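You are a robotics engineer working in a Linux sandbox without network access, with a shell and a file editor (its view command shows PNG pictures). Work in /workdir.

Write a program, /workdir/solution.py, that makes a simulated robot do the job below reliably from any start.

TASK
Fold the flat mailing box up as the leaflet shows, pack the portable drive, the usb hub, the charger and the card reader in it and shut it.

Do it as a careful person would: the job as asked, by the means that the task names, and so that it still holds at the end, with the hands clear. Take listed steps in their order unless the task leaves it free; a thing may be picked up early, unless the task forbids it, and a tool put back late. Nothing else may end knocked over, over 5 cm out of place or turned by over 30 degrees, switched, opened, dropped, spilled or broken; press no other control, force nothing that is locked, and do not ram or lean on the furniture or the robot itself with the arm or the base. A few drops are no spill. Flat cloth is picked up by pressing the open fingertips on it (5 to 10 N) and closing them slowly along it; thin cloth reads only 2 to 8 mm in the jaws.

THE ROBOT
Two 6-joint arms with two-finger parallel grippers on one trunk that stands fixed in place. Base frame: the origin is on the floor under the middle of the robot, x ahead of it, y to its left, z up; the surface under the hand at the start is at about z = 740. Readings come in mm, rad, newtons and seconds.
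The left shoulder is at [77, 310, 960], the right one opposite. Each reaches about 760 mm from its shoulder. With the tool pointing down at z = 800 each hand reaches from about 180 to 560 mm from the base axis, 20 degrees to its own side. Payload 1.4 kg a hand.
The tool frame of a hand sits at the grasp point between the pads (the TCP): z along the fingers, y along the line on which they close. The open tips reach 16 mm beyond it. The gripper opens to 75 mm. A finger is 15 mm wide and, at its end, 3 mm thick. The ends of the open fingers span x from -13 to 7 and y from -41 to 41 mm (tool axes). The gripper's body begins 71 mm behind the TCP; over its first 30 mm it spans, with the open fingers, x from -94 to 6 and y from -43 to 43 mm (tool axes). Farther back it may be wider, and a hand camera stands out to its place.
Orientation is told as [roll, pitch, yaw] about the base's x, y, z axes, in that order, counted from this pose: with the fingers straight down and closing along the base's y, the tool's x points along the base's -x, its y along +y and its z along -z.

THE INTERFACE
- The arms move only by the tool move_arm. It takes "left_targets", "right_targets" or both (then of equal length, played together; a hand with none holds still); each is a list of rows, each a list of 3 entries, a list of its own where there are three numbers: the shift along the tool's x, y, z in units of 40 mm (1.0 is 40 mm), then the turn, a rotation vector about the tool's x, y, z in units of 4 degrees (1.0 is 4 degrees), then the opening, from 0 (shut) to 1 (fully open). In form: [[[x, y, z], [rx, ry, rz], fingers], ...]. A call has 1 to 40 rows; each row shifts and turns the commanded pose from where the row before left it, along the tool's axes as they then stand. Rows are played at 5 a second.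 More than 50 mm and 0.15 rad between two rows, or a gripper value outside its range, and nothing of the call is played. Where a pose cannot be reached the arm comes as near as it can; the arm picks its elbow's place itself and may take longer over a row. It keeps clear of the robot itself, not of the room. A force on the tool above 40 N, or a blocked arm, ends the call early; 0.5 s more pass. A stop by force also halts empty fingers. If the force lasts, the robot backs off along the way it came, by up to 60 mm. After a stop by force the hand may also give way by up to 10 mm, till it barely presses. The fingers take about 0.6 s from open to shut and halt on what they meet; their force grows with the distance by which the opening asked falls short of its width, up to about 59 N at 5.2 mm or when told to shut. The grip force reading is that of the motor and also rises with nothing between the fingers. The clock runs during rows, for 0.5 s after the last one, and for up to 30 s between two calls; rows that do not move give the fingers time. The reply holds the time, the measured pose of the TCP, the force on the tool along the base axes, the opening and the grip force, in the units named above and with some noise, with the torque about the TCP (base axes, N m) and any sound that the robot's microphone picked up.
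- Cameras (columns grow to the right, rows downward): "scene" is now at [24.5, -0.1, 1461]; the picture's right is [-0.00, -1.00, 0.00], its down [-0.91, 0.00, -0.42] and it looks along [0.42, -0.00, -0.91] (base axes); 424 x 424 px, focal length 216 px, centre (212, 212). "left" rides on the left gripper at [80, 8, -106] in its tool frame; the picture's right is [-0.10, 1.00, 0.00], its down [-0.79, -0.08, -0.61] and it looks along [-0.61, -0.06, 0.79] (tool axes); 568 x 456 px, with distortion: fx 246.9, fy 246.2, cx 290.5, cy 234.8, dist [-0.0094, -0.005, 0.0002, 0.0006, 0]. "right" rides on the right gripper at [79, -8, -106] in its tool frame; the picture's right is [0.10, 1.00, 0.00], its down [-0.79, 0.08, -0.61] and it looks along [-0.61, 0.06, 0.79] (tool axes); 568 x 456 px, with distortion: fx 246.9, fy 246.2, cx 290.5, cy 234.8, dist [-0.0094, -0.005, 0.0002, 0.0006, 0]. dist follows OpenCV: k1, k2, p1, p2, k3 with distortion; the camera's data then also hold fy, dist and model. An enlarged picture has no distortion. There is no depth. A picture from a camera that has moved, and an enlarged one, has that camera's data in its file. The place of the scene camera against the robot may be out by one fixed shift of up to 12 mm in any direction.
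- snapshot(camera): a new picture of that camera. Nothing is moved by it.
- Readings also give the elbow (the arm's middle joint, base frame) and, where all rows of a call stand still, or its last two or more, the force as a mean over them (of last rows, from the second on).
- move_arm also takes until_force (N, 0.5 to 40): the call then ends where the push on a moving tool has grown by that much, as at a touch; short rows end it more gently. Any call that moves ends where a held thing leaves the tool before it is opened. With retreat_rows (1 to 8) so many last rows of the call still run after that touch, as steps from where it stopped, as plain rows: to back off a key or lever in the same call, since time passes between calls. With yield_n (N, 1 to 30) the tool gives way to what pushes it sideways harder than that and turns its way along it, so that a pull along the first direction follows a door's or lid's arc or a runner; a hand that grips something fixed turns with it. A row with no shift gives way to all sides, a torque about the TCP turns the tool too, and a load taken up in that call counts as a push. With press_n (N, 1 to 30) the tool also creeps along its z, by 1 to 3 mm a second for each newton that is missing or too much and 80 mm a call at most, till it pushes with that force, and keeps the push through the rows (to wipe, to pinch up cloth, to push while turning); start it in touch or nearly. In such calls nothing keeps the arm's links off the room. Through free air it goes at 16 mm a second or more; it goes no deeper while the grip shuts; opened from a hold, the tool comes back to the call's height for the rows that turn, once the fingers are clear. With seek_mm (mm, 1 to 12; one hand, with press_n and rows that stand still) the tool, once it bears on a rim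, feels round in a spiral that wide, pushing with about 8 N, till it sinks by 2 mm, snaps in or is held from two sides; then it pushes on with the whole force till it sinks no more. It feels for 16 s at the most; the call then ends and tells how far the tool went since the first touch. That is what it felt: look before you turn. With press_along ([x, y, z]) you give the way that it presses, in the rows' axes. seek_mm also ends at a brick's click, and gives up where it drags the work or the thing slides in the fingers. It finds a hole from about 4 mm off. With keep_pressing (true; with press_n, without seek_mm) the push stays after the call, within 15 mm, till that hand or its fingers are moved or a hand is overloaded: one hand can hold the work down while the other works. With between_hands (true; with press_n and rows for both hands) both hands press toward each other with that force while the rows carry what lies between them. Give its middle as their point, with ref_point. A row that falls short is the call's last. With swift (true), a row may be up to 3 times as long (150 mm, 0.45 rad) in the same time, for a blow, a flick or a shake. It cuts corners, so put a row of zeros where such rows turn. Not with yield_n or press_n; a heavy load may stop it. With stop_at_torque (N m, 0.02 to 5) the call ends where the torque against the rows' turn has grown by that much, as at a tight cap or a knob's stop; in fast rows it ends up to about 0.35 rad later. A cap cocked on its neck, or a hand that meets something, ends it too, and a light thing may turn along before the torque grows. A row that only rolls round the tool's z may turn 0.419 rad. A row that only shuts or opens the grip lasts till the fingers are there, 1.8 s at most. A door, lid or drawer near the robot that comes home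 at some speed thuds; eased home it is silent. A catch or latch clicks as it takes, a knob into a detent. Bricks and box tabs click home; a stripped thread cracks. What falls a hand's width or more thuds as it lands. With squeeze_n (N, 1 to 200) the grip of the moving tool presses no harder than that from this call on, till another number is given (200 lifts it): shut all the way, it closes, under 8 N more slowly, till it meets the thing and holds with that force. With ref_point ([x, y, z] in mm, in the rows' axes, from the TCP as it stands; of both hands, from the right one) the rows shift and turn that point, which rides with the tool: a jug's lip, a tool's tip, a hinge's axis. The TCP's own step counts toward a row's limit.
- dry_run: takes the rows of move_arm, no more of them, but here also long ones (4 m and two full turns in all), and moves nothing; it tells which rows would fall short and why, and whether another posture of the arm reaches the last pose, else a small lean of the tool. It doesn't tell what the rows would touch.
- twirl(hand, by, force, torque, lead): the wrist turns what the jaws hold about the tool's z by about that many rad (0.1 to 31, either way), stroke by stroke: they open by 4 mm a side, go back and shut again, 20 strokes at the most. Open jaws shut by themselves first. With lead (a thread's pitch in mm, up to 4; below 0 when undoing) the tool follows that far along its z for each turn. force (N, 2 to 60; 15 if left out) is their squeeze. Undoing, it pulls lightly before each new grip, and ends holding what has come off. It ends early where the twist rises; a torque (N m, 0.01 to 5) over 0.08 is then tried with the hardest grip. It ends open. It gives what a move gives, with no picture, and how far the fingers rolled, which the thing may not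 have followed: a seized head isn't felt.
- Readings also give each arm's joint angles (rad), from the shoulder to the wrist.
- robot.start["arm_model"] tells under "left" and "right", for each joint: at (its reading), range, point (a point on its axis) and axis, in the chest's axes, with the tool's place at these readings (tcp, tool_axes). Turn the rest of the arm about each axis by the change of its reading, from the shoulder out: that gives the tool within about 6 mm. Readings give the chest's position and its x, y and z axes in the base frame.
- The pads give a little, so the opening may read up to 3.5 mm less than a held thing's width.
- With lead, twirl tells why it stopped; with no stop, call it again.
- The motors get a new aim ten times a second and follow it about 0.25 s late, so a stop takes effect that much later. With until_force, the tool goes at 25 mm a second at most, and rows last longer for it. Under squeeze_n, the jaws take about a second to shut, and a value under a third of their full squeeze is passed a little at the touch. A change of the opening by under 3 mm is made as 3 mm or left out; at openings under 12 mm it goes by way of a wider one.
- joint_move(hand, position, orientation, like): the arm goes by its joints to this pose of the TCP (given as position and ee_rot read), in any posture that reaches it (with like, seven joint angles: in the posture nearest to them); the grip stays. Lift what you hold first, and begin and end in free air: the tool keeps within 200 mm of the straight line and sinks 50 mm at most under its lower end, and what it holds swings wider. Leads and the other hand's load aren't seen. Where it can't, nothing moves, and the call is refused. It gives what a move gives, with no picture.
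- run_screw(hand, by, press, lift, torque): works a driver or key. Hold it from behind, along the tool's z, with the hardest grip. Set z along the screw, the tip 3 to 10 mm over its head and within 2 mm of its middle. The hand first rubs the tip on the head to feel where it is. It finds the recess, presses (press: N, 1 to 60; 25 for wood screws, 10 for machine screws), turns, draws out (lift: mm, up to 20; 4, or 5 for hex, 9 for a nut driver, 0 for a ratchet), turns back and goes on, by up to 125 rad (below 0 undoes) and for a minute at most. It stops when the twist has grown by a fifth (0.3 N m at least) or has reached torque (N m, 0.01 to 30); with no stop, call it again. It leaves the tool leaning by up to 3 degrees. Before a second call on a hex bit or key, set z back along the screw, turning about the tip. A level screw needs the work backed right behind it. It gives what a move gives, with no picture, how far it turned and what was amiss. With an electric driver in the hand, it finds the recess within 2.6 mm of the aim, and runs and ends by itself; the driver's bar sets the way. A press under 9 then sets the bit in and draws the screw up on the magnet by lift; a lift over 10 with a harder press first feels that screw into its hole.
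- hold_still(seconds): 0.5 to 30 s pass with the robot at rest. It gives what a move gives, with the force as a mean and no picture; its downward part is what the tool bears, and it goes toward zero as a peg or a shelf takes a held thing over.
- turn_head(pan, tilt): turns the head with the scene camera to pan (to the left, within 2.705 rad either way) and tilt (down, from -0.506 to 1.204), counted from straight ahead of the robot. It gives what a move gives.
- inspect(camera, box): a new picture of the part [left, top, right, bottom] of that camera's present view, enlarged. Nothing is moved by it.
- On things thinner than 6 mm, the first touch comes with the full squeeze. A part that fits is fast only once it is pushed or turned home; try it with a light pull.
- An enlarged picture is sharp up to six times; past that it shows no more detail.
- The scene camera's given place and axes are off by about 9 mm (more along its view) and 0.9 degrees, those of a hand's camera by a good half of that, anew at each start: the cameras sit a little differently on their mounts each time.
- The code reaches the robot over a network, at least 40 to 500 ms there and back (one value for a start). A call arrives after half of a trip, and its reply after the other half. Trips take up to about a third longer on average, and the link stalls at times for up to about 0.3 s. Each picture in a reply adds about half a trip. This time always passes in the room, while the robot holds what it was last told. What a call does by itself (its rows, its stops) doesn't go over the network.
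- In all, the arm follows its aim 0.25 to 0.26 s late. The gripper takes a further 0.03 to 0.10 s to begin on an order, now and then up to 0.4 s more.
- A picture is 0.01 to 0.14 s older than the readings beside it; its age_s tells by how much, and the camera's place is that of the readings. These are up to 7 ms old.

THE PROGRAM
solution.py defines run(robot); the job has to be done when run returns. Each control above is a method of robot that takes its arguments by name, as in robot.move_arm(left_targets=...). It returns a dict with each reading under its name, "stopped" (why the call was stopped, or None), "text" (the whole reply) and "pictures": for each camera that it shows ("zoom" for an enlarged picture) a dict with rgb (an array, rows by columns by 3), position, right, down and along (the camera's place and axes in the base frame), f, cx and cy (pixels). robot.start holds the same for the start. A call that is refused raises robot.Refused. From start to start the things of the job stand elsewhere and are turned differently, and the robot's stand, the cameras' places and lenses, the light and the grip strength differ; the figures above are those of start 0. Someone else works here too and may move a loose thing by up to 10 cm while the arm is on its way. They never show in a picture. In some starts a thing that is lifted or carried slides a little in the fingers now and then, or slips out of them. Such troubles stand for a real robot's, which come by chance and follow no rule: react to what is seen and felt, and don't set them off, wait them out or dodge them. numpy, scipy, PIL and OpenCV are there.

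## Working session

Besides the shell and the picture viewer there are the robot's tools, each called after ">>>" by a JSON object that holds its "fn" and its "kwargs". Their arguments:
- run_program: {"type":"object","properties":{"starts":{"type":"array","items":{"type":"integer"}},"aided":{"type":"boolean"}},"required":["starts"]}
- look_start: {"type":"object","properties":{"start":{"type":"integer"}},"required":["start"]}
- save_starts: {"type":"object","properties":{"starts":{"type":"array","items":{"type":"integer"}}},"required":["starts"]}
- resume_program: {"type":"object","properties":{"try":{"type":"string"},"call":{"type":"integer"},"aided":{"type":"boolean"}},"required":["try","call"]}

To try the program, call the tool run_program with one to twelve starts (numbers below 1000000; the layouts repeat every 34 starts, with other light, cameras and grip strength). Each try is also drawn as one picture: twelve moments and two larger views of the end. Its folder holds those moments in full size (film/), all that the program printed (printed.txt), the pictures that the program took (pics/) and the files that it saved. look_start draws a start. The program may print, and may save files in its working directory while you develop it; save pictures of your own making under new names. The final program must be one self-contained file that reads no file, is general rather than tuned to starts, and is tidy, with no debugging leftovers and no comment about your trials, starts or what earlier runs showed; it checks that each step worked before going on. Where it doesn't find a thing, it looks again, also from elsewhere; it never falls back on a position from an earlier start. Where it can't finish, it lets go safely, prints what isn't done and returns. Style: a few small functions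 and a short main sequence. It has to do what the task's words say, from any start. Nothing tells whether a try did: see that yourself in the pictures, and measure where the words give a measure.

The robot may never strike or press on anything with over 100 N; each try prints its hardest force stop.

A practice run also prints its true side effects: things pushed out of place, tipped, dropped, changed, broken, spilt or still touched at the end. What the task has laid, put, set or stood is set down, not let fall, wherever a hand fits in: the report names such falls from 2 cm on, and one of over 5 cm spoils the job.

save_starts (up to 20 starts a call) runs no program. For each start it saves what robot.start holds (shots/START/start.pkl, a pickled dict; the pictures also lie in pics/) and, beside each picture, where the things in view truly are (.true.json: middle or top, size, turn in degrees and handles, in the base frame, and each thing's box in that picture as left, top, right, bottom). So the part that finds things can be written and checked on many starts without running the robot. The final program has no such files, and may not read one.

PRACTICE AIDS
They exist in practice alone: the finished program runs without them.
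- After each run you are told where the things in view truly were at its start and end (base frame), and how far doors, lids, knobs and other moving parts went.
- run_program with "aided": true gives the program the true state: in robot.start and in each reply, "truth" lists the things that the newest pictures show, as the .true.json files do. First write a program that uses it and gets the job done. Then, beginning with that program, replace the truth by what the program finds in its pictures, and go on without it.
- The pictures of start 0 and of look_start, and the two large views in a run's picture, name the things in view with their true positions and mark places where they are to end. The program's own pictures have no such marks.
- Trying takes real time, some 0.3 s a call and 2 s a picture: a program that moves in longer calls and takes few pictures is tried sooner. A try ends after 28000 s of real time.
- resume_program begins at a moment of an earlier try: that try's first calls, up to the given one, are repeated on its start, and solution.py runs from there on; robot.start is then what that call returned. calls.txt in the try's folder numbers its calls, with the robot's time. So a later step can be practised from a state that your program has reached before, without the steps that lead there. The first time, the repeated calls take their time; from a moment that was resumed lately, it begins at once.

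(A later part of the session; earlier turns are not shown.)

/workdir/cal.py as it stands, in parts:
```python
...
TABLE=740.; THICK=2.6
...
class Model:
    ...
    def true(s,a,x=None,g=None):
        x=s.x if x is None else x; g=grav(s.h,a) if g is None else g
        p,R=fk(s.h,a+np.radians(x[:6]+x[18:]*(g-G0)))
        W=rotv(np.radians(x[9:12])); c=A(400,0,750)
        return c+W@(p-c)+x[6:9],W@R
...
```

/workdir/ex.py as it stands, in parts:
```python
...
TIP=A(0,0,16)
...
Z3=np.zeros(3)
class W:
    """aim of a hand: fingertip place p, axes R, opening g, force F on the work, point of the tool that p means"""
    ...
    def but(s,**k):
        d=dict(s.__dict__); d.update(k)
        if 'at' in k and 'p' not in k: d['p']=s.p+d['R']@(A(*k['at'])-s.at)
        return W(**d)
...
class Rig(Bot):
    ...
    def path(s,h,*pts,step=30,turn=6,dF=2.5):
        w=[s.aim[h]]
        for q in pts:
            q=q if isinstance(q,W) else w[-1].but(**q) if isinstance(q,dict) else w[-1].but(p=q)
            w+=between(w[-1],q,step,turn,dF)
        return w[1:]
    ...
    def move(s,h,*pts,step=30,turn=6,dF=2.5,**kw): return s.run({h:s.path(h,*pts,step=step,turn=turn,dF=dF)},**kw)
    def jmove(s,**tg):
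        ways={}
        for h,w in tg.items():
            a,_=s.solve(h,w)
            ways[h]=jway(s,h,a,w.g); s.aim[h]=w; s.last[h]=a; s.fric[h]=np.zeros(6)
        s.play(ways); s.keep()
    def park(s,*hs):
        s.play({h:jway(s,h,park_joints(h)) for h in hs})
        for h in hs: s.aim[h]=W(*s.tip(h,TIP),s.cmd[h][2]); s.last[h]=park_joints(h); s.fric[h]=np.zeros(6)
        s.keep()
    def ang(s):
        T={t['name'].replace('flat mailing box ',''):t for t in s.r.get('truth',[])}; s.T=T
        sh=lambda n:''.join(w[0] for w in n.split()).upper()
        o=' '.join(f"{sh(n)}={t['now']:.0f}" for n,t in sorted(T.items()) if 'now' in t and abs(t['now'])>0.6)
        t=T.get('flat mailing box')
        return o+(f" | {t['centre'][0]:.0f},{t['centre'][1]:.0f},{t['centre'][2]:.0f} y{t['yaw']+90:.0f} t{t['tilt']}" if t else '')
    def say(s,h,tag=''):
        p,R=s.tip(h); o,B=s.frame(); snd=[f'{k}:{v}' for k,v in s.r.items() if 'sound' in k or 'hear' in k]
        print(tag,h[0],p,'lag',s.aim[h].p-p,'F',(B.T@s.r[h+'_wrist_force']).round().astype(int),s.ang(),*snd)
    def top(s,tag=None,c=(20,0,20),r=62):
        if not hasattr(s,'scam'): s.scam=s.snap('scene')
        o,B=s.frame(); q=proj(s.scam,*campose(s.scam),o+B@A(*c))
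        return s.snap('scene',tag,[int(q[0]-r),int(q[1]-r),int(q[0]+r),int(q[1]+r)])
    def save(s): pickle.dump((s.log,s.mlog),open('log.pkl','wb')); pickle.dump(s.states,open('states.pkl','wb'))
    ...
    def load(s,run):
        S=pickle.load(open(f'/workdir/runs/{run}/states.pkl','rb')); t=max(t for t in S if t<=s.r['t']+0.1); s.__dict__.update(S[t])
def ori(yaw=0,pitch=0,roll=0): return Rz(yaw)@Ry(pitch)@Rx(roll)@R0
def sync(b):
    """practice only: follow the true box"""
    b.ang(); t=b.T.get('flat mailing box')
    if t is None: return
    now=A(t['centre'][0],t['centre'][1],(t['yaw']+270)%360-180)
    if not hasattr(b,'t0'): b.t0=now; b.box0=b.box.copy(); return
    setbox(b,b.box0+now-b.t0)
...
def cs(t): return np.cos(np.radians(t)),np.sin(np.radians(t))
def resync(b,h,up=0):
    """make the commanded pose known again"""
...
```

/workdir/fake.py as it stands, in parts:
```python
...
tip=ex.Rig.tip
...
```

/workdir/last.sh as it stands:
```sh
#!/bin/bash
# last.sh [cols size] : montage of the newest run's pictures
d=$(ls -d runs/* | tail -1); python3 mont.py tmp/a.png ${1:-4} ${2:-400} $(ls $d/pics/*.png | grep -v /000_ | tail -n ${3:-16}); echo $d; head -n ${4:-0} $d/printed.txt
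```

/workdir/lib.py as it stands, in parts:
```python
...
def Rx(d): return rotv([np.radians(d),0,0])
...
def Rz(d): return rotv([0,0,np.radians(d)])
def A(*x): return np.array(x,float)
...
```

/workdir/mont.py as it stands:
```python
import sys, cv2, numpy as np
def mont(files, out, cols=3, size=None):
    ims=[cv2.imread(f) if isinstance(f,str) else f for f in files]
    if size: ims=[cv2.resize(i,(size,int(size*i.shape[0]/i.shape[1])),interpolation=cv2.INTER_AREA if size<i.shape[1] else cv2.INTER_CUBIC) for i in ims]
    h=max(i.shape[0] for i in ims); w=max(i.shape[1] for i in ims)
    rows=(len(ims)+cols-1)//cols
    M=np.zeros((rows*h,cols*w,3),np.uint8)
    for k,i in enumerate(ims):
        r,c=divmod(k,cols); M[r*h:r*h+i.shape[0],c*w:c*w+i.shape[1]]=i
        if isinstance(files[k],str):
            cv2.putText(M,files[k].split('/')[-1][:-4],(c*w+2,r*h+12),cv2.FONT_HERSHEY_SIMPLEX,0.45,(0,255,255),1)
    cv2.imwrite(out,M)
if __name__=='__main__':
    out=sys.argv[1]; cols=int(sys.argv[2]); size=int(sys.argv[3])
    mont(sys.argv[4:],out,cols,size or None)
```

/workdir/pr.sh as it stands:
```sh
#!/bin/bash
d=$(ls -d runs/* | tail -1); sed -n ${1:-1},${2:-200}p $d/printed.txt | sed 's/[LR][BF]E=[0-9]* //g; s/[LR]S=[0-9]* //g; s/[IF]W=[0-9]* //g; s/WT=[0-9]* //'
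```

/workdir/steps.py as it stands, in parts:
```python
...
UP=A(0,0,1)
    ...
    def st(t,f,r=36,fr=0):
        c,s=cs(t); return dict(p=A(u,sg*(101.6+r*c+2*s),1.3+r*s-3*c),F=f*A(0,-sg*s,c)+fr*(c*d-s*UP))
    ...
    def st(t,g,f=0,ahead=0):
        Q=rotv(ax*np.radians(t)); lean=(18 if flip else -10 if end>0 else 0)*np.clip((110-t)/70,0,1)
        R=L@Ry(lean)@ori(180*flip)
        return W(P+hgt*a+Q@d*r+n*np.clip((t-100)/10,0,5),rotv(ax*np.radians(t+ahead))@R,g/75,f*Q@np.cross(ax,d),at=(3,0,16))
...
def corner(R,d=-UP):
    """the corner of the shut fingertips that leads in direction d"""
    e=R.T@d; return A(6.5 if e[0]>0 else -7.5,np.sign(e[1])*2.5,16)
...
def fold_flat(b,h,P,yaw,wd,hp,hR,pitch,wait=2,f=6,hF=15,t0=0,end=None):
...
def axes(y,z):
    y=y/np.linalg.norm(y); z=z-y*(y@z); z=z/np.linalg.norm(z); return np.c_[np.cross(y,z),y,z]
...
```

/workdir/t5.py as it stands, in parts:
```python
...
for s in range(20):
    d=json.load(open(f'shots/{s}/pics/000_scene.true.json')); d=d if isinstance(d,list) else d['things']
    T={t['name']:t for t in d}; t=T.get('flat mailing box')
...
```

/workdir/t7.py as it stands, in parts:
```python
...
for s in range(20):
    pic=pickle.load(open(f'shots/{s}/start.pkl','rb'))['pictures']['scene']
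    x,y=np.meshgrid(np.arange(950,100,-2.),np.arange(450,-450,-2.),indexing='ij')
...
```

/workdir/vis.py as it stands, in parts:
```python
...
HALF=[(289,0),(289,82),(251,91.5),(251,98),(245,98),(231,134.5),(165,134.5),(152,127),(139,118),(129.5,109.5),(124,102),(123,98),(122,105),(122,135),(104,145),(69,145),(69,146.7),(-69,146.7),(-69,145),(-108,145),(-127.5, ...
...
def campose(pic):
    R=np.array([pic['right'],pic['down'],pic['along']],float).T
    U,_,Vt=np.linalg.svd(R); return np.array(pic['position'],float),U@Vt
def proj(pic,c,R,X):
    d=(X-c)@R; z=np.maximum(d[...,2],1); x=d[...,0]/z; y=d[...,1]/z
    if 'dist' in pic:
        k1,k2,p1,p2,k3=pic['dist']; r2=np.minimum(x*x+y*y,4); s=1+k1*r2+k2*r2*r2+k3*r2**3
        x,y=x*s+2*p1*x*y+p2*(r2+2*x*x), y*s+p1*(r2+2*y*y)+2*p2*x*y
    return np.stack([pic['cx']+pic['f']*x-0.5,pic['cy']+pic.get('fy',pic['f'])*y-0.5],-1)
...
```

```bash
cd /workdir; cat >> steps.py <<'E'
def vt(al,psi,k=1,up=0,s=115,r=27,wide=0,rest=52,side=1,v=0):
    c,si=cs(al); E=A(-c,0,si); T=A(-si,0,-c); c2,s2=cs(psi); o=A(71.6,v,46.6); D=E*c2+T*s2; n=E*s2-T*c2
    inner=o+s*E-1.3*T; outer=o+134*E+r*D+1.3*n; g=np.linalg.norm(outer-inner)-1.5+wide
    N=k*7.4*np.clip((psi-rest)/50,0,1); F=-N*n+k*T*max(0.3,(0.28-N*(0.027+0.134*c2))/0.115)
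    return W(inner+up*UP+0.8*F*[1,1,0],axes(side*(outer-inner),-UP),g/75,F,at=(0,-side*(g/2+1.5),16))
def backstop(f,out=0,z=35): return W((73+out-0.8*f,0,z),Rz(90)@Rx(30)@ori(0,-5),0,(-f,0,0),at=(0,2.5,16))
def shut3(b):
    h,o='right','left'; Q=Rz(90); st=lidst
    hR=Q@Rx(-35)@ori(0,-5); H=W((-68,0,75),hR,0,at=corner(hR)); w=W((262,0,8),st(0,0).R,0,at=(3,0,16))
    b.jmove(left=H,right=w.but(p=w.p+70*UP)); b.move(o,H.p-20*UP,dict(p=H.p-28*UP,F=-10*UP),step=10,dF=4); b.say(o,'hold')
    b.move(h,w,A(228,0,8),step=15); b.say(h,'under')
    b.move(h,*[st(k,np.interp(k,[85,100],[2,2.8]),np.interp(k,[0,45,70],[10,5,0])) for k in range(20,121,10)],step=12); b.say(h,120)
    b.move(h,*[st(k,f,r=r).but(R=Q@Rx(40)@ori(0,-5)) for k,f,r in((130,3,105),(140,3.6,85),(150,4,72))],step=8); b.say(h,150)
    b.move(o,dict(F=Z3),W((-105,0,64),hR,0,at=(0,0,16)),A(-125,0,125),dF=5); b.say(o,'free')
    b.move(o,vt(30,50,0,20),vt(30,50,0,4)); b.say(o,'over'); b.top(c=(0,0,60),r=60)
    b.run({o:b.path(o,vt(29,52,0.5),vt(28,54)),h:b.path(h,st(150,2,r=72).but(R=b.aim[h].R),st(150,0,10,r=72).but(R=b.aim[h].R))}); b.say(o,'taken')
    b.move(h,A(50,0,110),backstop(0,15,70),backstop(0,8)); b.say(h,'behind')
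    for al,psi in ((27,65),(25,78),(23,90),(21,101),(18,101),(15,101),(13,100)):
        w=vt(al,psi); b.run({o:b.path(o,w,step=4,dF=1),h:b.path(h,backstop(w.F[0]),step=4,dF=1)}); b.say(o,(al,psi)); b.say(h)
        if al==21: b.top(c=(0,0,60),r=60)
    w=vt(13,100,wide=25).but(F=(0,0,-3)); b.run({o:b.path(o,w,step=4,dF=2),h:b.path(h,backstop(0,3),step=4,dF=2)}); b.say(o,'let go')
    b.move(h,backstop(0,15,70),st(168,0,10,r=85).but(R=Q@Rx(30)@ori(0,-5)),st(168,3,r=85).but(R=Q@Rx(30)@ori(0,-5))); b.say(h,'on lid')
    b.move(o,dict(F=Z3),b.aim[o].p+A(-40,0,40),A(-150,0,120)); b.say(o,'free')
    for t,f in ((172,6),(176,7),(180,8),(180,20)):
        b.move(h,st(t,f,r=85).but(R=Q@Rx(30)@ori(0,-5)),step=6,dF=3); b.say(h,t)
    b.r=b.robot.hold_still(seconds=2); b.say(h,'held')
    b.move(h,dict(F=Z3),b.aim[h].p+8*UP,dF=4,step=10); b.say(h,'rel')
    b.move(h,b.aim[h].p+30*UP,dF=4,step=10); b.say(h,'rel')
E
cat > solution.py <<'E'
import sys; sys.path.insert(0,'/workdir')
from steps import *
def run(robot):
    b=Rig(robot,'/workdir/cal0.pkl')
    try: go(b)
    finally: b.save()
def go(b):
    b.t0=A(350,-32,0); b.box0=b.box.copy(); resync(b,'left'); resync(b,'right'); b.top(c=(100,0,20),r=70); sync(b)
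    if abs(b.box[2])<45: b.box=A(400,58,-90); b.aim={h:W(*b.tip(h,TIP),0) for h in SIGN}
    fold_flat(b,'right',(251,0),90,38,(183,0),Rx(-35)@ori(0,-5),-5,f=7.5,hF=21,end=76); b.park('left','right'); b.top(c=(100,0,20),r=70); sync(b)
    shut3(b)
    b.park('left','right'); b.top(c=(0,0,40),r=50); b.say('right')
    for k in range(3): b.r=b.robot.hold_still(seconds=5); b.top(c=(0,0,40),r=50); b.say('right')
E
python3 fake.py
```

```text
119 126 108 98 111 148 127 128 120 113 198 124 518 319 344 302 96 103 139 47 61 121 110 100 77 61 60 59 60 128 48 157 163 165 168 199 140 138 518 ok 77.80000000000003
```

>>> {"fn": "resume_program", "kwargs": {"try": "052_start0", "call": 304, "aided": true}}

```text
start 0: the program ran to its end; ended at 686 s after 53 calls; force stops 0; side effects: none; picture: runs/063_start0/film.png
truly, at the start (base frame, mm): flat mailing box middle [350.0, -32.0, 741.0], turned -90.0 degrees; portable drive middle [295.0, 263.0, 748.0], turned -107.0 degrees; flat mailing box inside top [352.0, -32.0, 743.0], turned -90.0 degrees; usb hub middle [529.0, 177.0, 749.0], turned -27.0 degrees; charger middle [278.0, -281.0, 750.0], turned 28.0 degrees; card reader middle [498.0, -258.0, 748.0], turned -143.0 degrees; key brush middle [245.0, 445.0, 781.0], turned -90.0 degrees; lens pen middle [245.0, 505.0, 773.0], turned -90.0 degrees; flat mailing box right side middle [350.0, -156.0, 741.0], turned to 0.0 degrees (shut 90.0, open 0.0); flat mailing box right front ear middle [253.0, -156.0, 741.0], turned to -0.0 degrees (shut 90.0, open 0.0); air bulb middle [245.0, 385.0, 784.0], turned -90.0 degrees; flat mailing box front wall middle [256.0, -32.0, 741.0], turned to -0.0 degrees (shut 90.0, open 0.0); flat mailing box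 wall top middle [230.0, -32.0, 741.0], turned to -0.0 degrees (shut 90.0, open 0.0); flat mailing box inner wall middle [205.0, -32.0, 741.0], turned to 0.0 degrees (shut 90.0, open 0.0); flat mailing box right back ear middle [444.0, -156.0, 741.0], turned to 0.0 degrees (shut 90.0, open 0.0); flat mailing box back wall middle [445.0, -32.0, 741.0], turned to -0.0 degrees (shut 90.0, open 0.0)
truly, at the end (base frame, mm): flat mailing box middle [381.0, 85.0, 741.0], turned -179.0 degrees; portable drive middle [295.0, 263.0, 748.0], turned -107.0 degrees; flat mailing box inside top [381.0, 83.0, 743.0], turned -179.0 degrees; usb hub middle [529.0, 177.0, 749.0], turned -27.0 degrees; charger middle [278.0, -281.0, 750.0], turned 28.0 degrees; card reader middle [498.0, -258.0, 748.0], turned -143.0 degrees; key brush middle [245.0, 445.0, 781.0], turned -90.0 degrees; air bulb middle [245.0, 385.0, 784.0], turned -90.0 degrees; lens pen middle [245.0, 505.0, 773.0], turned -90.0 degrees; purple cloth middle [446.0, 296.0, 760.0], its own corners [[392.0, 222.0, 742.0], [460.0, 269.0, 741.0], [571.0, 291.0, 741.0], [341.0, 377.0, 741.0]], 31% lying open; flat mailing box lid flap middle [386.0, -166.0, 786.0], turned to 70.8 degrees (shut 90.0, open 0.0); kit tray middle [426.0, 540.0, 753.0], turned -90.0 degrees; flat mailing box wall top middle [380.0, 153.0, 787.0], turned to 90.3 degrees (shut 90.0, open 0.0); flat mailing box front wall middle [379.0, 157.0, 764.0], turned to 89.3 degrees (shut 90.0, open 0.0); flat mailing box inner wall middle [380.0, 150.0, 764.0], turned to 88.8 degrees (shut 90.0, open 0.0); flat mailing box right lid wing middle [291.0, -99.0, 776.0], turned to 99.7 degrees (shut 90.0, open 0.0)
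truly, parts that move: flat mailing box right side turns from 90 (shut) to 0 (open) degrees: 0 at the start, 0 to 89.4 on the way, 89.3 at the end; flat mailing box right front ear turns from 90 (shut) to 0 (open) degrees: -0 at the start, -0 to -0 on the way, -0 at the end; flat mailing box front wall turns from 90 (shut) to 0 (open) degrees: -0 at the start, -0 to 90.6 on the way, 89.3 at the end; flat mailing box wall top turns from 90 (shut) to 0 (open) degrees: -0 at the start, -0 to 90.5 on the way, 90.3 at the end; flat mailing box inner wall turns from 90 (shut) to 0 (open) degrees: 0 at the start, 0 to 88.9 on the way, 88.8 at the end; flat mailing box right back ear turns from 90 (shut) to 0 (open) degrees: 0 at the start, 0 to 91.8 on the way, 91.7 at the end; flat mailing box back wall turns from 90 (shut) to 0 (open) degrees: -0 at the start, -0 to 13.2 on the way, 9.9 at the end; flat mailing box lid flap turns from 90 (shut) to 0 (open) degrees: 0.6 at the start, 0.6 to 137.5 on the way, 70.8 at the end
 lag [ 28.8  -4.7 -14.5] F [ 0 -2  0] BW=13 FW=89 IW=89 LBE=92 LLW=100 LS=92 RBE=92 RS=89 WT=90 | 378,57,741 y-90 t0
(15, 101) l [-21.2  -5.1  77.6] lag [-12.6   5.1   0.1] F [0 0 1] BW=13 FW=89 IW=89 LBE=92 LLW=100 LS=92 RBE=92 RS=89 WT=90 | 378,57,741 y-90 t0
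 r [37.4  6.1 51.7] lag [ 30.3  -6.1 -16.7] F [0 1 0] BW=13 FW=89 IW=89 LBE=92 LLW=100 LS=92 RBE=92 RS=89 WT=90 | 378,57,741 y-90 t0
(13, 100) l [-21.   -5.9  73.1] lag [-13.9   5.9   0.6] F [ 0 -1  0] BW=13 FW=89 IW=89 LBE=92 LLW=100 LS=92 RBE=92 RS=89 WT=90 | 378,57,741 y-90 t0
 r [37.3  5.9 51.5] lag [ 30.4  -5.9 -16.5] F [ 0 -1  0] BW=13 FW=89 IW=89 LBE=92 LLW=100 LS=92 RBE=92 RS=89 WT=90 | 378,57,741 y-90 t0
let go l [-24.5  -2.7  86.2] lag [-10.4   2.7 -12.4] F [ 3 -1  7] BW=12 FW=89 IW=89 LBE=92 LS=92 L=-1 RBE=92 RLW=100 RS=89 WT=90 | 381,65,747 y-89 t4
on lid r [-5.4 -4.8 52.9] lag [-5.8  4.8 12.7] F [1 0 1] BW=12 FW=89 IW=89 LBE=92 LS=92 L=-1 RBE=92 RLW=100 RS=89 WT=90 | 381,66,746 y-89 t4
free l [-150.1    0.1  120.5] lag [ 0.1 -0.1 -0.5] F [ 1 -2  0] BW=10 FW=89 IW=89 LBE=92 LS=92 L=-2 RBE=92 RS=89 WT=90 | 381,84,741 y-89 t0
172 r [  0.7 -11.6  33.5] lag [-13.1  11.6  26.2] F [0 0 0] BW=10 FW=89 IW=89 LBE=92 LS=92 L=-2 RBE=92 RS=89 WT=90 | 381,84,741 y-89 t0
176 r [  6.1 -15.2  22.5] lag [-19.2  15.2  31.3] F [ 0 -1  0] BW=10 FW=89 IW=89 LBE=92 LS=92 L=-2 RBE=92 RS=89 WT=90 | 381,84,741 y-89 t0
180 r [ 12.7 -18.3   9.6] lag [-26.1  18.3  38.3] F [ 0 -1  0] BW=10 FW=89 IW=89 LBE=92 LS=92 L=-2 RBE=92 RS=89 WT=90 | 381,84,741 y-89 t0
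180 r [ 21.2 -20.4   1.6] lag [-34.6  20.4  46.3] F [ 0  0 11] BW=10 FW=89 IW=89 LBE=92 LS=92 L=-2 RBE=92 RS=89 WT=90 | 381,84,741 y-89 t0
held r [ 21.3 -20.5   1.5] lag [-34.7  20.5  46.4] F [ 0  0 11] BW=10 FW=89 IW=89 LBE=92 LS=92 L=-2 RBE=92 RS=89 WT=90 | 381,84,741 y-89 t0
rel r [-12.7   0.5  54. ] lag [-0.7 -0.5  1.9] F [ 0 -1 -1] BW=10 FW=89 IW=89 LBE=92 LS=92 L=-2 RBE=92 RS=89 WT=90 | 381,85,741 y-89 t0
rel r [-12.3  -0.2  82.6] lag [-1.1  0.2  3.3] F [-1  0  0] BW=10 FW=89 IW=89 LBE=92 LS=92 L=-2 RBE=92 RS=89 WT=90 | 381,85,741 y-89 t0
 r [ 448.  -125.   228.8] lag [0. 0. 0.] F [0 1 1] FW=89 IW=89 LF=71 RLW=100 WT=90 | 381,85,741 y-89 t0
 r [ 447.9 -125.7  228.2] lag [0.  0.7 0.6] F [1 0 0] FW=89 IW=89 LF=71 RLW=100 WT=90 | 381,85,741 y-89 t0
 r [ 447.9 -125.9  228.1] lag [0.  0.9 0.7] F [0 0 0] FW=89 IW=89 LF=71 RLW=100 WT=90 | 381,85,741 y-89 t0
 r [ 447.9 -126.   228. ] lag [0.  1.  0.8] F [0 0 0] FW=89 IW=89 LF=71 RLW=100 WT=90 | 381,85,741 y-89 t0
```

```bash
cd /workdir; ./pr.sh 1 30 | cut -c1-150; ./last.sh 3 400 6
```

```text
resync left [ 0.5 -0.3  0.1] [ 0.  -0.1 -0.1]
resync right [ 0.1 -0.1  0. ] [-0.1  0.   0. ]
under r [281.6  -2.    7.1] lag [0.4 2.  0.9] F [0 0 0] BW=13 LLW=100 RLW=100 | 379,60,741 y-90 t0
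hold l [180.3  -3.6   3.5] lag [ 2.7  3.6 -1.5] F [-3 -2  6] BW=13 LLW=100 L=4 LF=8 RLW=100 | 378,57,757 y-90 t13
hold l [175.9  -2.4  -2.3] lag [7.1 2.4 4.3] F [-5 -2 25] BW=13 LLW=100 LF=20 RLW=100 | 378,57,757 y-90 t13
th10 r37 f7.5 r [280.5  -0.6   7.9] lag [1.5 0.6 0.1] F [ 1 -1 -4] BW=13 LLW=100 LF=20 RLW=100 | 378,57,757 y-90 t13
th49 r31 f7.5 r [261.2  -0.1  24.5] lag [ 4.2  0.1 -9.9] F [ 7  0 -1] BW=13 LLW=100 LF=65 RLW=100 | 378,57,757 y-90 t13
th67 r28 f5.1 r [253.2   0.5  27.5] lag [ 0.2 -0.5 -0.5] F [ 5  1 -3] BW=13 LLW=100 LF=84 RLW=100 | 378,57,757 y-90 t13
th73 r28 f4.6 r [250.5   0.9  27.8] lag [-1.8 -0.9  0.8] F [ 5  1 -1] BW=13 LLW=100 LF=90 RLW=100 | 378,57,757 y-90 t13
rel r [302.   -0.1  70.2] lag [-0.9  0.1 -0.2] F [0 0 0] BW=13 LLW=100 LF=44 RLW=100 | 378,57,757 y-90 t13
free l [181.6   3.2  72.4] lag [ 1.4 -3.2 -2.4] F [-1  1 -2] BW=13 LLW=100 LF=44 RLW=100 | 378,59,741 y-90 t0
hold l [-71.5  -2.6  47. ] lag [ 3.5  2.6 -0. ] F [-4 -3 14] LLW=100 LF=44 RLW=100 | 378,59,741 y-90 t0
under r [222.4   1.6  28. ] lag [  5.6  -1.6 -20. ] F [ 1 -1  5] BW=1 LLW=100 L=-2 LF=138 RLW=100 | 378,59,741 y-90 t0
120 r [  8.   -3.9 147. ] lag [5.7 3.9 2.5] F [ 1 -2  0] BW=13 | 378,59,741 y-90 t0
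150 r [12.1 -7.8 71.6] lag [-2.2  7.8 12.1] F [0 0 1] BW=13 | 378,59,741 y-90 t0
free l [-126.2   -0.7  124.5] lag [1.2 0.7 0.5] F [0 0 0] BW=13 | 378,57,741 y-90 t0
over l [-27.1  -1.8 108.3] lag [-0.2  1.8  0.9] F [1 0 1] BW=13 RLW=100 | 378,57,741 y-90 t0
taken l [-37.4  -0.6  92.1] lag [7.4 0.6 9.6] F [1 1 1] BW=13 RLW=100 | 378,57,741 y-90 t0
behind r [82.1 -1.3 33.5] lag [-1.1  1.3  1.5] F [0 0 0] BW=13 LLW=100 RLW=100 | 378,57,741 y-90 t0
(27, 65) l [-29.7   1.2  92.9] lag [ 0.  -1.2  7. ] F [2 1 0] BW=13 RLW=100 | 378,57,741 y-90 t0
 r [68.3  1.2 35.6] lag [ 4.1 -1.2 -0.6] F [ 0 -1  0] BW=13 RLW=100 | 378,57,741 y-90 t0
(25, 78) l [-22.1   1.2  92.1] lag [-7.7 -1.2  4.3] F [0 1 0] BW=13 LLW=100 | 378,57,741 y-90 t0
 r [57.9  4.6 41.3] lag [12.8 -4.6 -6.3] F [-1  2  0] BW=13 LLW=100 | 378,57,741 y-90 t0
(23, 90) l [-17.8   0.6  91.9] lag [-12.1  -0.6   0.9] F [ 1 -2  1] BW=13 LLW=100 | 378,57,741 y-90 t0
 r [48.1  5.2 45.9] lag [ 21.1  -5.2 -10.9] F [1 0 1] BW=13 LLW=100 | 378,57,741 y-90 t0
(21, 101) l [-16.9  -3.2  87. ] lag [-13.4   3.2   2. ] F [0 1 0] BW=13 LLW=100 | 378,57,741 y-90 t0
 r [40.6  4.  48.7] lag [ 27.4  -4.  -13.7] F [ 1 -1  0] BW=13 LLW=100 | 378,57,741 y-90 t0
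(18, 101) l [-19.   -3.8  82.2] lag [-13.2   3.8   1.2] F [0 1 1] BW=13 LLW=100 | 378,57,741 y-90 t0
 r [39.   4.7 49.5] lag [ 28.8  -4.7 -14.5] F [ 0 -2  0] BW=13 LLW=100 | 378,57,741 y-90 t0
(15, 101) l [-21.2  -5.1  77.6] lag [-12.6   5.1   0.1] F [0 0 1] BW=13 LLW=100 | 378,57,741 y-90 t0
runs/063_start0
```

```bash
cd /workdir; python3 - <<'E'
s=open('steps.py').read()
i=s.index('def shut3'); s=s[:i]+s[i:].replace('W((262,0,8)','W((296,0,8)')
open('steps.py','w').write(s)
s=open('ex.py').read()
s=s.replace("s.ang(),*snd)\n","s.ang(),*snd)\n        if np.linalg.norm(s.aim[h].p-p)>getattr(s,'maxlag',99): s.top('lag',c=(20,0,50),r=70); raise RuntimeError('lag')\n")
s=s.replace("""for n,t in sorted(T.items()) if 'now' in t and abs(t['now'])>0.6)""","""for n,t in sorted(T.items()) if 'now' in t and abs(t['now'])>0.6 and not(getattr(s,'late',0) and 'lid' not in n and n!='back wall' and abs(t['now']-90)<3))""")
open('ex.py','w').write(s)
E
sed -i 's/^    shut3(b)/    b.maxlag=19; b.late=1; shut3(b)/; s/end=76/end=80/' solution.py; python3 fake.py
```

```text
119 126 108 98 111 148 127 128 120 111 198 124 518 353 377 302 96 103 139 47 61 121 110 100 77 61 60 59 60 128 48 157 163 165 168 199 140 138 518 ok 78.60000000000002
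```

>>> {"fn": "resume_program", "kwargs": {"try": "052_start0", "call": 304, "aided": true}}

```text
start 0: the program ran to its end; ended at 688 s after 54 calls; force stops 0; side effects: none; picture: runs/064_start0/film.png
truly, at the start (base frame, mm): flat mailing box middle [350.0, -32.0, 741.0], turned -90.0 degrees; portable drive middle [295.0, 263.0, 748.0], turned -107.0 degrees; flat mailing box inside top [352.0, -32.0, 743.0], turned -90.0 degrees; usb hub middle [529.0, 177.0, 749.0], turned -27.0 degrees; charger middle [278.0, -281.0, 750.0], turned 28.0 degrees; card reader middle [498.0, -258.0, 748.0], turned -143.0 degrees; key brush middle [245.0, 445.0, 781.0], turned -90.0 degrees; lens pen middle [245.0, 505.0, 773.0], turned -90.0 degrees; flat mailing box right side middle [350.0, -156.0, 741.0], turned to 0.0 degrees (shut 90.0, open 0.0); flat mailing box right front ear middle [253.0, -156.0, 741.0], turned to -0.0 degrees (shut 90.0, open 0.0); air bulb middle [245.0, 385.0, 784.0], turned -90.0 degrees; flat mailing box front wall middle [256.0, -32.0, 741.0], turned to -0.0 degrees (shut 90.0, open 0.0); flat mailing box wall top middle [230.0, -32.0, 741.0], turned to -0.0 degrees (shut 90.0, open 0.0); flat mailing box inner wall middle [205.0, -32.0, 741.0], turned to 0.0 degrees (shut 90.0, open 0.0); flat mailing box right back ear middle [444.0, -156.0, 741.0], turned to 0.0 degrees (shut 90.0, open 0.0); flat mailing box back wall middle [445.0, -32.0, 741.0], turned to -0.0 degrees (shut 90.0, open 0.0)
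truly, at the end (base frame, mm): flat mailing box middle [379.0, 76.0, 741.0], turned 180.0 degrees; portable drive middle [295.0, 263.0, 748.0], turned -107.0 degrees; flat mailing box inside top [379.0, 74.0, 743.0], turned 180.0 degrees; usb hub middle [529.0, 177.0, 749.0], turned -27.0 degrees; charger middle [278.0, -281.0, 750.0], turned 28.0 degrees; card reader middle [498.0, -258.0, 748.0], turned -143.0 degrees; key brush middle [245.0, 445.0, 781.0], turned -90.0 degrees; air bulb middle [245.0, 385.0, 784.0], turned -90.0 degrees; lens pen middle [245.0, 505.0, 773.0], turned -90.0 degrees; purple cloth middle [446.0, 296.0, 760.0], its own corners [[392.0, 222.0, 742.0], [460.0, 269.0, 741.0], [571.0, 291.0, 741.0], [341.0, 377.0, 741.0]], 31% lying open; kit tray middle [426.0, 540.0, 753.0], turned -90.0 degrees; flat mailing box wall top middle [379.0, 144.0, 786.0], turned to 91.3 degrees (shut 90.0, open 0.0); flat mailing box front wall middle [379.0, 147.0, 764.0], turned to 89.4 degrees (shut 90.0, open 0.0); flat mailing box inner wall middle [379.0, 141.0, 764.0], turned to 88.8 degrees (shut 90.0, open 0.0); flat mailing box lid flap middle [379.0, 136.0, 762.0], turned to 83.0 degrees (shut 90.0, open 0.0); flat mailing box right side middle [277.0, 76.0, 764.0], turned to 89.7 degrees (shut 90.0, open 0.0)
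truly, parts that move: flat mailing box right side turns from 90 (shut) to 0 (open) degrees: 0 at the start, 0 to 89.7 on the way, 89.7 at the end; flat mailing box right front ear turns from 90 (shut) to 0 (open) degrees: -0 at the start, -0 to -0 on the way, -0 at the end; flat mailing box front wall turns from 90 (shut) to 0 (open) degrees: -0 at the start, -0 to 90.6 on the way, 89.4 at the end; flat mailing box wall top turns from 90 (shut) to 0 (open) degrees: -0 at the start, -0 to 91.3 on the way, 91.3 at the end; flat mailing box inner wall turns from 90 (shut) to 0 (open) degrees: 0 at the start, 0 to 88.8 on the way, 88.8 at the end; flat mailing box right back ear turns from 90 (shut) to 0 (open) degrees: 0 at the start, 0 to 91.8 on the way, 91.8 at the end; flat mailing box back wall turns from 90 (shut) to 0 (open) degrees: -0 at the start, -0 to 90.6 on the way, 87.4 at the end; flat mailing box lid flap turns from 90 (shut) to 0 (open) degrees: 0.6 at the start, 0.6 to 102.8 on the way, 83 at the end
4  1  2] BW=87 LLW=100 L=74 LF=88 RLW=100 | 380,63,742 y269 t0
 r [68.   0.7 35.2] lag [ 1.2 -0.7 -0.2] F [ 5 -1 -1] BW=87 LLW=100 L=74 LF=88 RLW=100 | 380,63,742 y269 t0
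(21, 101) l [-36.2  -0.2  76.5] lag [ 6.   0.2 12.5] F [-6  0  2] BW=86 LLW=100 L=83 LF=98 RLW=99 | 380,64,741 y269 t0
 r [66.8  0.2 35. ] lag [ 1.1 -0.2  0. ] F [ 6 -2 -1] BW=86 LLW=100 L=83 LF=98 RLW=99 | 380,64,741 y269 t0
(18, 101) l [-37.9  -0.1  71. ] lag [ 5.7  0.1 12.4] F [-6  0  1] BW=86 LLW=100 L=86 LF=98 RLW=99 | 380,64,741 y269 t0
 r [66.5  0.1 35. ] lag [ 1.3 -0.1  0. ] F [ 7 -1  0] BW=86 LLW=100 L=86 LF=98 RLW=99 | 380,64,741 y269 t0
(15, 101) l [-39.1  -0.   70.2] lag [5.3 0.  7.4] F [-8 -1  3] BW=87 LLW=100 L=87 LF=100 RLW=99 | 380,64,741 y269 t0
 r [66.4  0.4 35. ] lag [ 1.2 -0.4  0. ] F [ 7 -1  1] BW=87 LLW=100 L=87 LF=100 RLW=99 | 380,64,741 y269 t0
(13, 100) l [-39.1  -0.1  70.6] lag [4.2 0.1 3.1] F [-7 -1  5] BW=87 LLW=100 L=87 LF=103 RLW=99 | 380,64,741 y269 t0
 r [66.4  0.4 35. ] lag [ 1.3 -0.4  0. ] F [7 0 2] BW=87 LLW=100 L=87 LF=103 RLW=99 | 380,64,741 y269 t0
let go l [-29.3   1.3  90.9] lag [ -5.6  -1.3 -17.1] F [-1  0 10] BW=86 LLW=100 L=87 LF=102 RLW=99 | 380,64,741 y269 t0
on lid r [-6.4 -6.7 57.4] lag [-4.9  6.7  8.1] F [0 0 1] BW=87 LLW=100 L=87 LF=102 RLW=99 | 380,64,741 y269 t0
free l [-150.6    0.7  119.7] lag [ 0.6 -0.7  0.3] F [1 0 0] BW=86 LLW=100 L=86 LF=91 RLW=99 | 379,75,741 y270 t0
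172 r [-8.  -5.2 46.1] lag [-4.4  5.2 13.6] F [ 1 -1  3] BW=87 LLW=99 L=94 LF=85 RLW=99 | 379,74,741 y270 t0
176 r [-7.5 -5.4 44.4] lag [-5.6  5.4  9.4] F [ 1 -1  7] BW=87 LLW=99 L=95 LF=84 RLW=99 | 378,74,741 y270 t0
180 r [-7.5 -6.1 43.4] lag [-5.9  6.1  4.5] F [ 2 -2 10] BW=87 LLW=99 L=95 LF=84 RLW=99 | 378,74,741 y270 t0
180 r [-4.8 -7.4 40.5] lag [-8.6  7.4  7.4] F [ 1 -1 22] BW=87 LLW=99 L=95 LF=83 RLW=99 | 378,74,741 y270 t0
held r [-4.7 -7.1 40.6] lag [-8.7  7.1  7.3] F [ 1 -1 22] BW=87 LLW=99 L=95 LF=83 RLW=99 | 378,74,741 y270 t0
rel r [-13.6  -1.7  53.6] lag [0.2 1.7 2.3] F [0 0 0] BW=87 LLW=99 L=95 LF=83 RLW=99 | 379,76,741 y270 t0
rel r [-13.6  -0.6  84.5] lag [0.2 0.6 1.4] F [-1  2 -1] BW=87 LLW=99 L=95 LF=83 RLW=99 | 379,76,741 y270 t0
 r [ 447.4 -125.5  229.2] lag [0. 0. 0.] F [-1  1  0] LF=83 | 379,76,741 y270 t0
 r [ 447.4 -125.8  229.1] lag [0.  0.3 0.1] F [1 1 1] LF=83 | 379,76,741 y270 t0
 r [ 447.3 -126.   229. ] lag [0.1 0.5 0.2] F [0 0 0] LF=83 | 379,76,741 y270 t0
 r [ 447.2 -126.1  229.1] lag [0.2 0.6 0.1] F [0 0 0] LF=83 | 379,76,741 y270 t0
```

```bash
cd /workdir; ./pr.sh 10 28 | cut -c1-150; ./last.sh 3 400 6
```

```text
th78 r27 f4.6 r [248.1   1.   28. ] lag [-1.1 -1.   0.9] F [ 5  1 -2] BW=13 LLW=100 LF=95 RLW=100 | 379,58,757 y-90 t13
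rel r [301.8   0.9  71.3] lag [-0.6 -0.9 -1.3] F [ 0  1 -1] BW=13 LLW=100 LF=48 RLW=100 | 379,58,757 y-90 t13
free l [181.4   4.   71.9] lag [ 1.6 -4.  -1.9] F [0 0 0] BW=14 LLW=100 LF=48 RLW=100 | 379,59,741 y-90 t0
hold l [-71.6  -1.8  47.2] lag [ 3.6  1.8 -0.2] F [-2 -3 13] LLW=100 LF=48 | 379,59,741 y-90 t0
under r [227.4  -2.6   7.7] lag [0.6 2.6 0.3] F [ 1  0 -1] BW=14 LLW=100 LF=48 RLW=100 | 379,59,741 y-90 t0
120 r [ 11.2  -3.3 147.8] lag [2.5 3.3 1.7] F [ 2 -1  1] BW=91 LLW=100 L=30 LF=48 RLW=100 | 379,59,742 y-90 t0
150 r [ 4.  -2.8 83.8] lag [ 5.9  2.8 -0.1] F [-1  1  2] BW=91 LLW=100 L=62 LF=48 RLW=100 | 379,59,741 y-90 t0
free l [-125.9   -0.7  125. ] lag [0.9 0.7 0. ] F [ 1 -1  0] BW=91 LLW=100 L=62 LF=48 RLW=100 | 379,59,741 y-90 t0
over l [-25.1  -1.1 108.1] lag [-2.2  1.1  1.1] F [0 1 0] BW=91 LLW=100 L=62 LF=48 RLW=100 | 379,59,741 y-90 t0
taken l [-32.7   0.3  97. ] lag [ 2.7 -0.3  4.7] F [0 1 0] BW=91 LLW=100 L=65 LF=48 RLW=100 | 380,60,741 y-90 t0
behind r [79.3 -1.  35. ] lag [1.7 1.  0. ] F [-1  0  0] BW=91 LLW=100 L=65 LF=48 RLW=100 | 380,61,741 y-90 t0
(27, 65) l [-32.2   0.6  94.1] lag [ 2.4 -0.6  5.8] F [0 1 1] BW=91 LLW=100 L=68 LF=52 RLW=100 | 380,58,741 y270 t0
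 r [72.5  1.8 34.3] lag [-0.1 -1.8  0.7] F [1 0 0] BW=91 LLW=100 L=68 LF=52 RLW=100 | 380,58,741 y270 t0
(25, 78) l [-33.3   0.4  89.9] lag [ 3.5 -0.4  6.5] F [-2  1  1] BW=90 LLW=100 L=70 LF=68 RLW=100 | 380,59,741 y269 t0
 r [70.6  1.4 34.7] lag [ 0.1 -1.4  0.3] F [ 4 -1  0] BW=90 LLW=100 L=70 LF=68 RLW=100 | 380,59,741 y269 t0
(23, 90) l [-33.1   0.6  87.3] lag [ 3.1 -0.6  5.4] F [-4  1  2] BW=87 LLW=100 L=74 LF=88 RLW=100 | 380,63,742 y269 t0
 r [68.   0.7 35.2] lag [ 1.2 -0.7 -0.2] F [ 5 -1 -1] BW=87 LLW=100 L=74 LF=88 RLW=100 | 380,63,742 y269 t0
(21, 101) l [-36.2  -0.2  76.5] lag [ 6.   0.2 12.5] F [-6  0  2] BW=86 LLW=100 L=83 LF=98 RLW=99 | 380,64,741 y269 t0
 r [66.8  0.2 35. ] lag [ 1.1 -0.2  0. ] F [ 6 -2 -1] BW=86 LLW=100 L=83 LF=98 RLW=99 | 380,64,741 y269 t0
runs/064_start0
```

View /workdir/tmp/a.png

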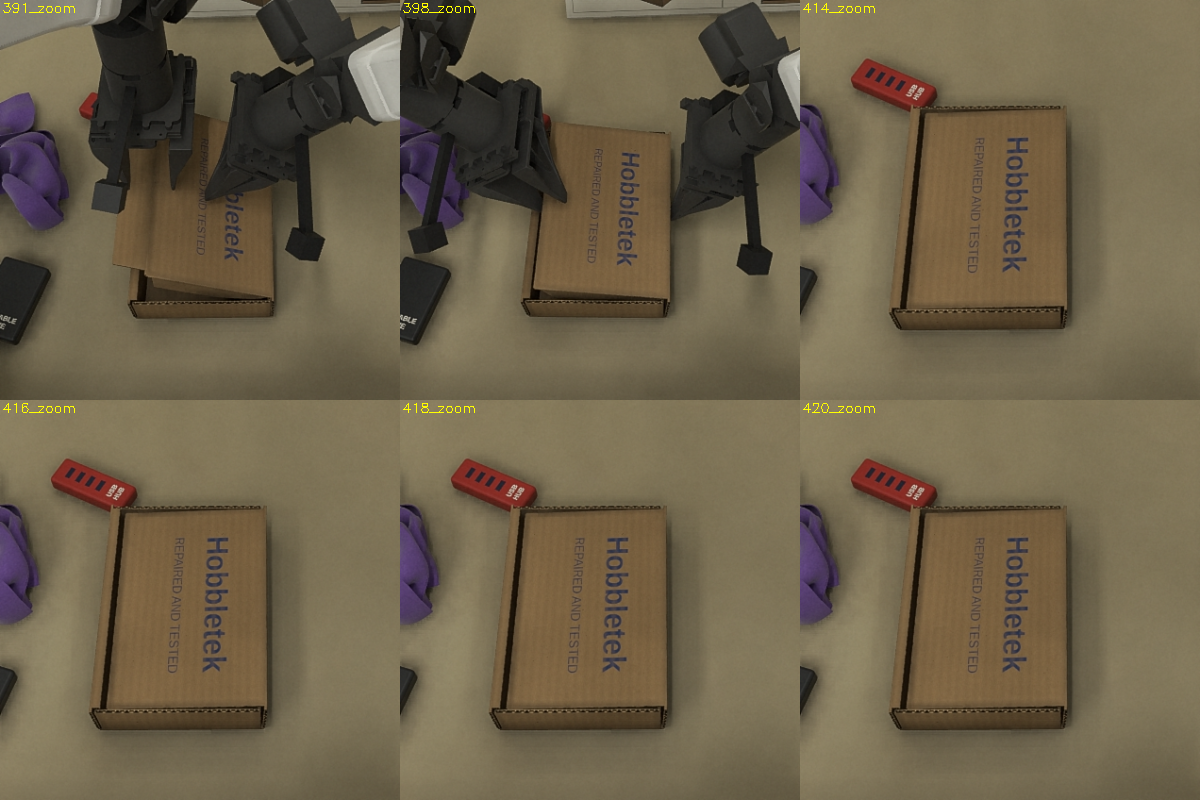

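View /workdir/runs/064_start0/film.png

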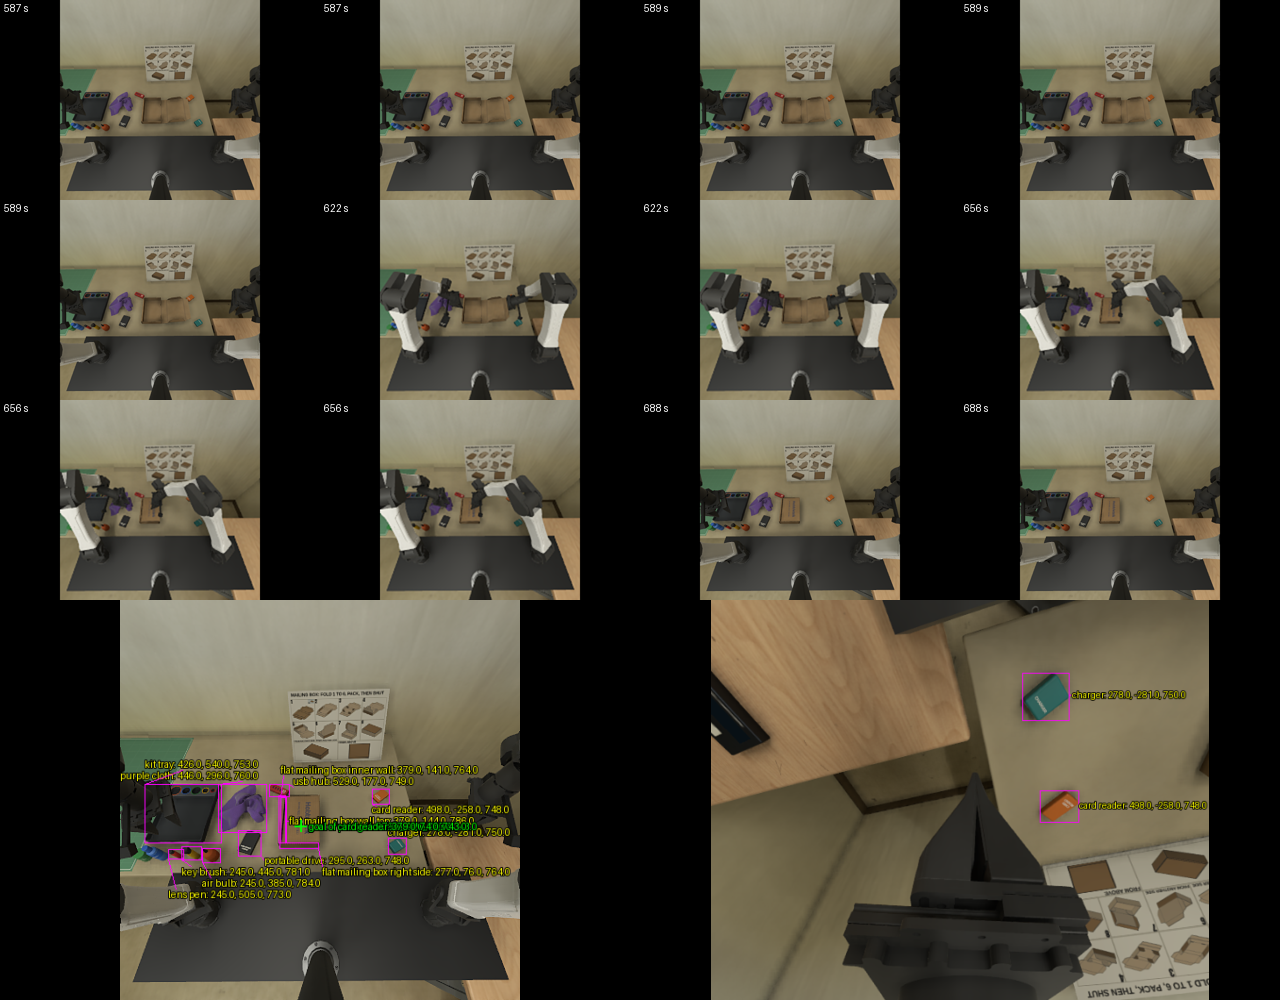

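```bash
cd /workdir; cat > lay.py <<'E'
from cal import *
import json,sys
ims=[]
for s in range(int(sys.argv[1]),int(sys.argv[2])):
    st=pickle.load(open(f'shots/{s}/start.pkl','rb')); pic=st['pictures']['scene']
    x,y=np.meshgrid(np.arange(880,60,-2.5),np.arange(480,-520,-2.5),indexing='ij')
    q=proj(pic,*campose(pic),np.stack([x,y,0*x+TABLE],-1)).astype(np.float32)
    im=cv2.remap(pic['rgb'],q[...,0],q[...,1],cv2.INTER_CUBIC)
    px=lambda p:(int((480-p[1])/2.5),int((880-p[0])/2.5))
    T={t['name']:t for t in json.load(open(f'shots/{s}/pics/000_scene.true.json'))['things']}
    t=T.get('flat mailing box')
    if t:
        poly=np.r_[HALF,A(*HALF)[::-1]*[1,-1]]@Rz(t['yaw']+90)[:2,:2].T+t['centre'][:2]
        cv2.polylines(im,[np.int32([px(p) for p in poly])],True,(255,255,0),1)
    for n in ('portable drive','usb hub','charger','card reader'):
        if n in T:
            t=T[n]; c=A([1,1],[1,-1],[-1,-1],[-1,1])*t['size'][:2]/2@Rz(t['yaw'])[:2,:2].T+t['centre'][:2]
            cv2.polylines(im,[np.int32([px(p) for p in c])],True,(255,255,255),1)
    cv2.drawMarker(im,px((350,0)),(0,255,0),0,10)
    for sg in (1,-1): cv2.circle(im,px((60,sg*300)),int(520/2.5),(0,255,255),1)
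    cv2.putText(im,str(s),(5,20),0,0.7,(255,255,0),2); ims.append(im)
while len(ims)%4: ims.append(0*ims[0])
cv2.imwrite('tmp/a.png',np.vstack([np.hstack(ims[i:i+4]) for i in range(0,len(ims),4)])[...,::-1])
E
python3 lay.py 0 12; cp tmp/a.png tmp/l0.png; python3 lay.py 12 20; cp tmp/a.png tmp/l1.png
```

```text
(no output)
```

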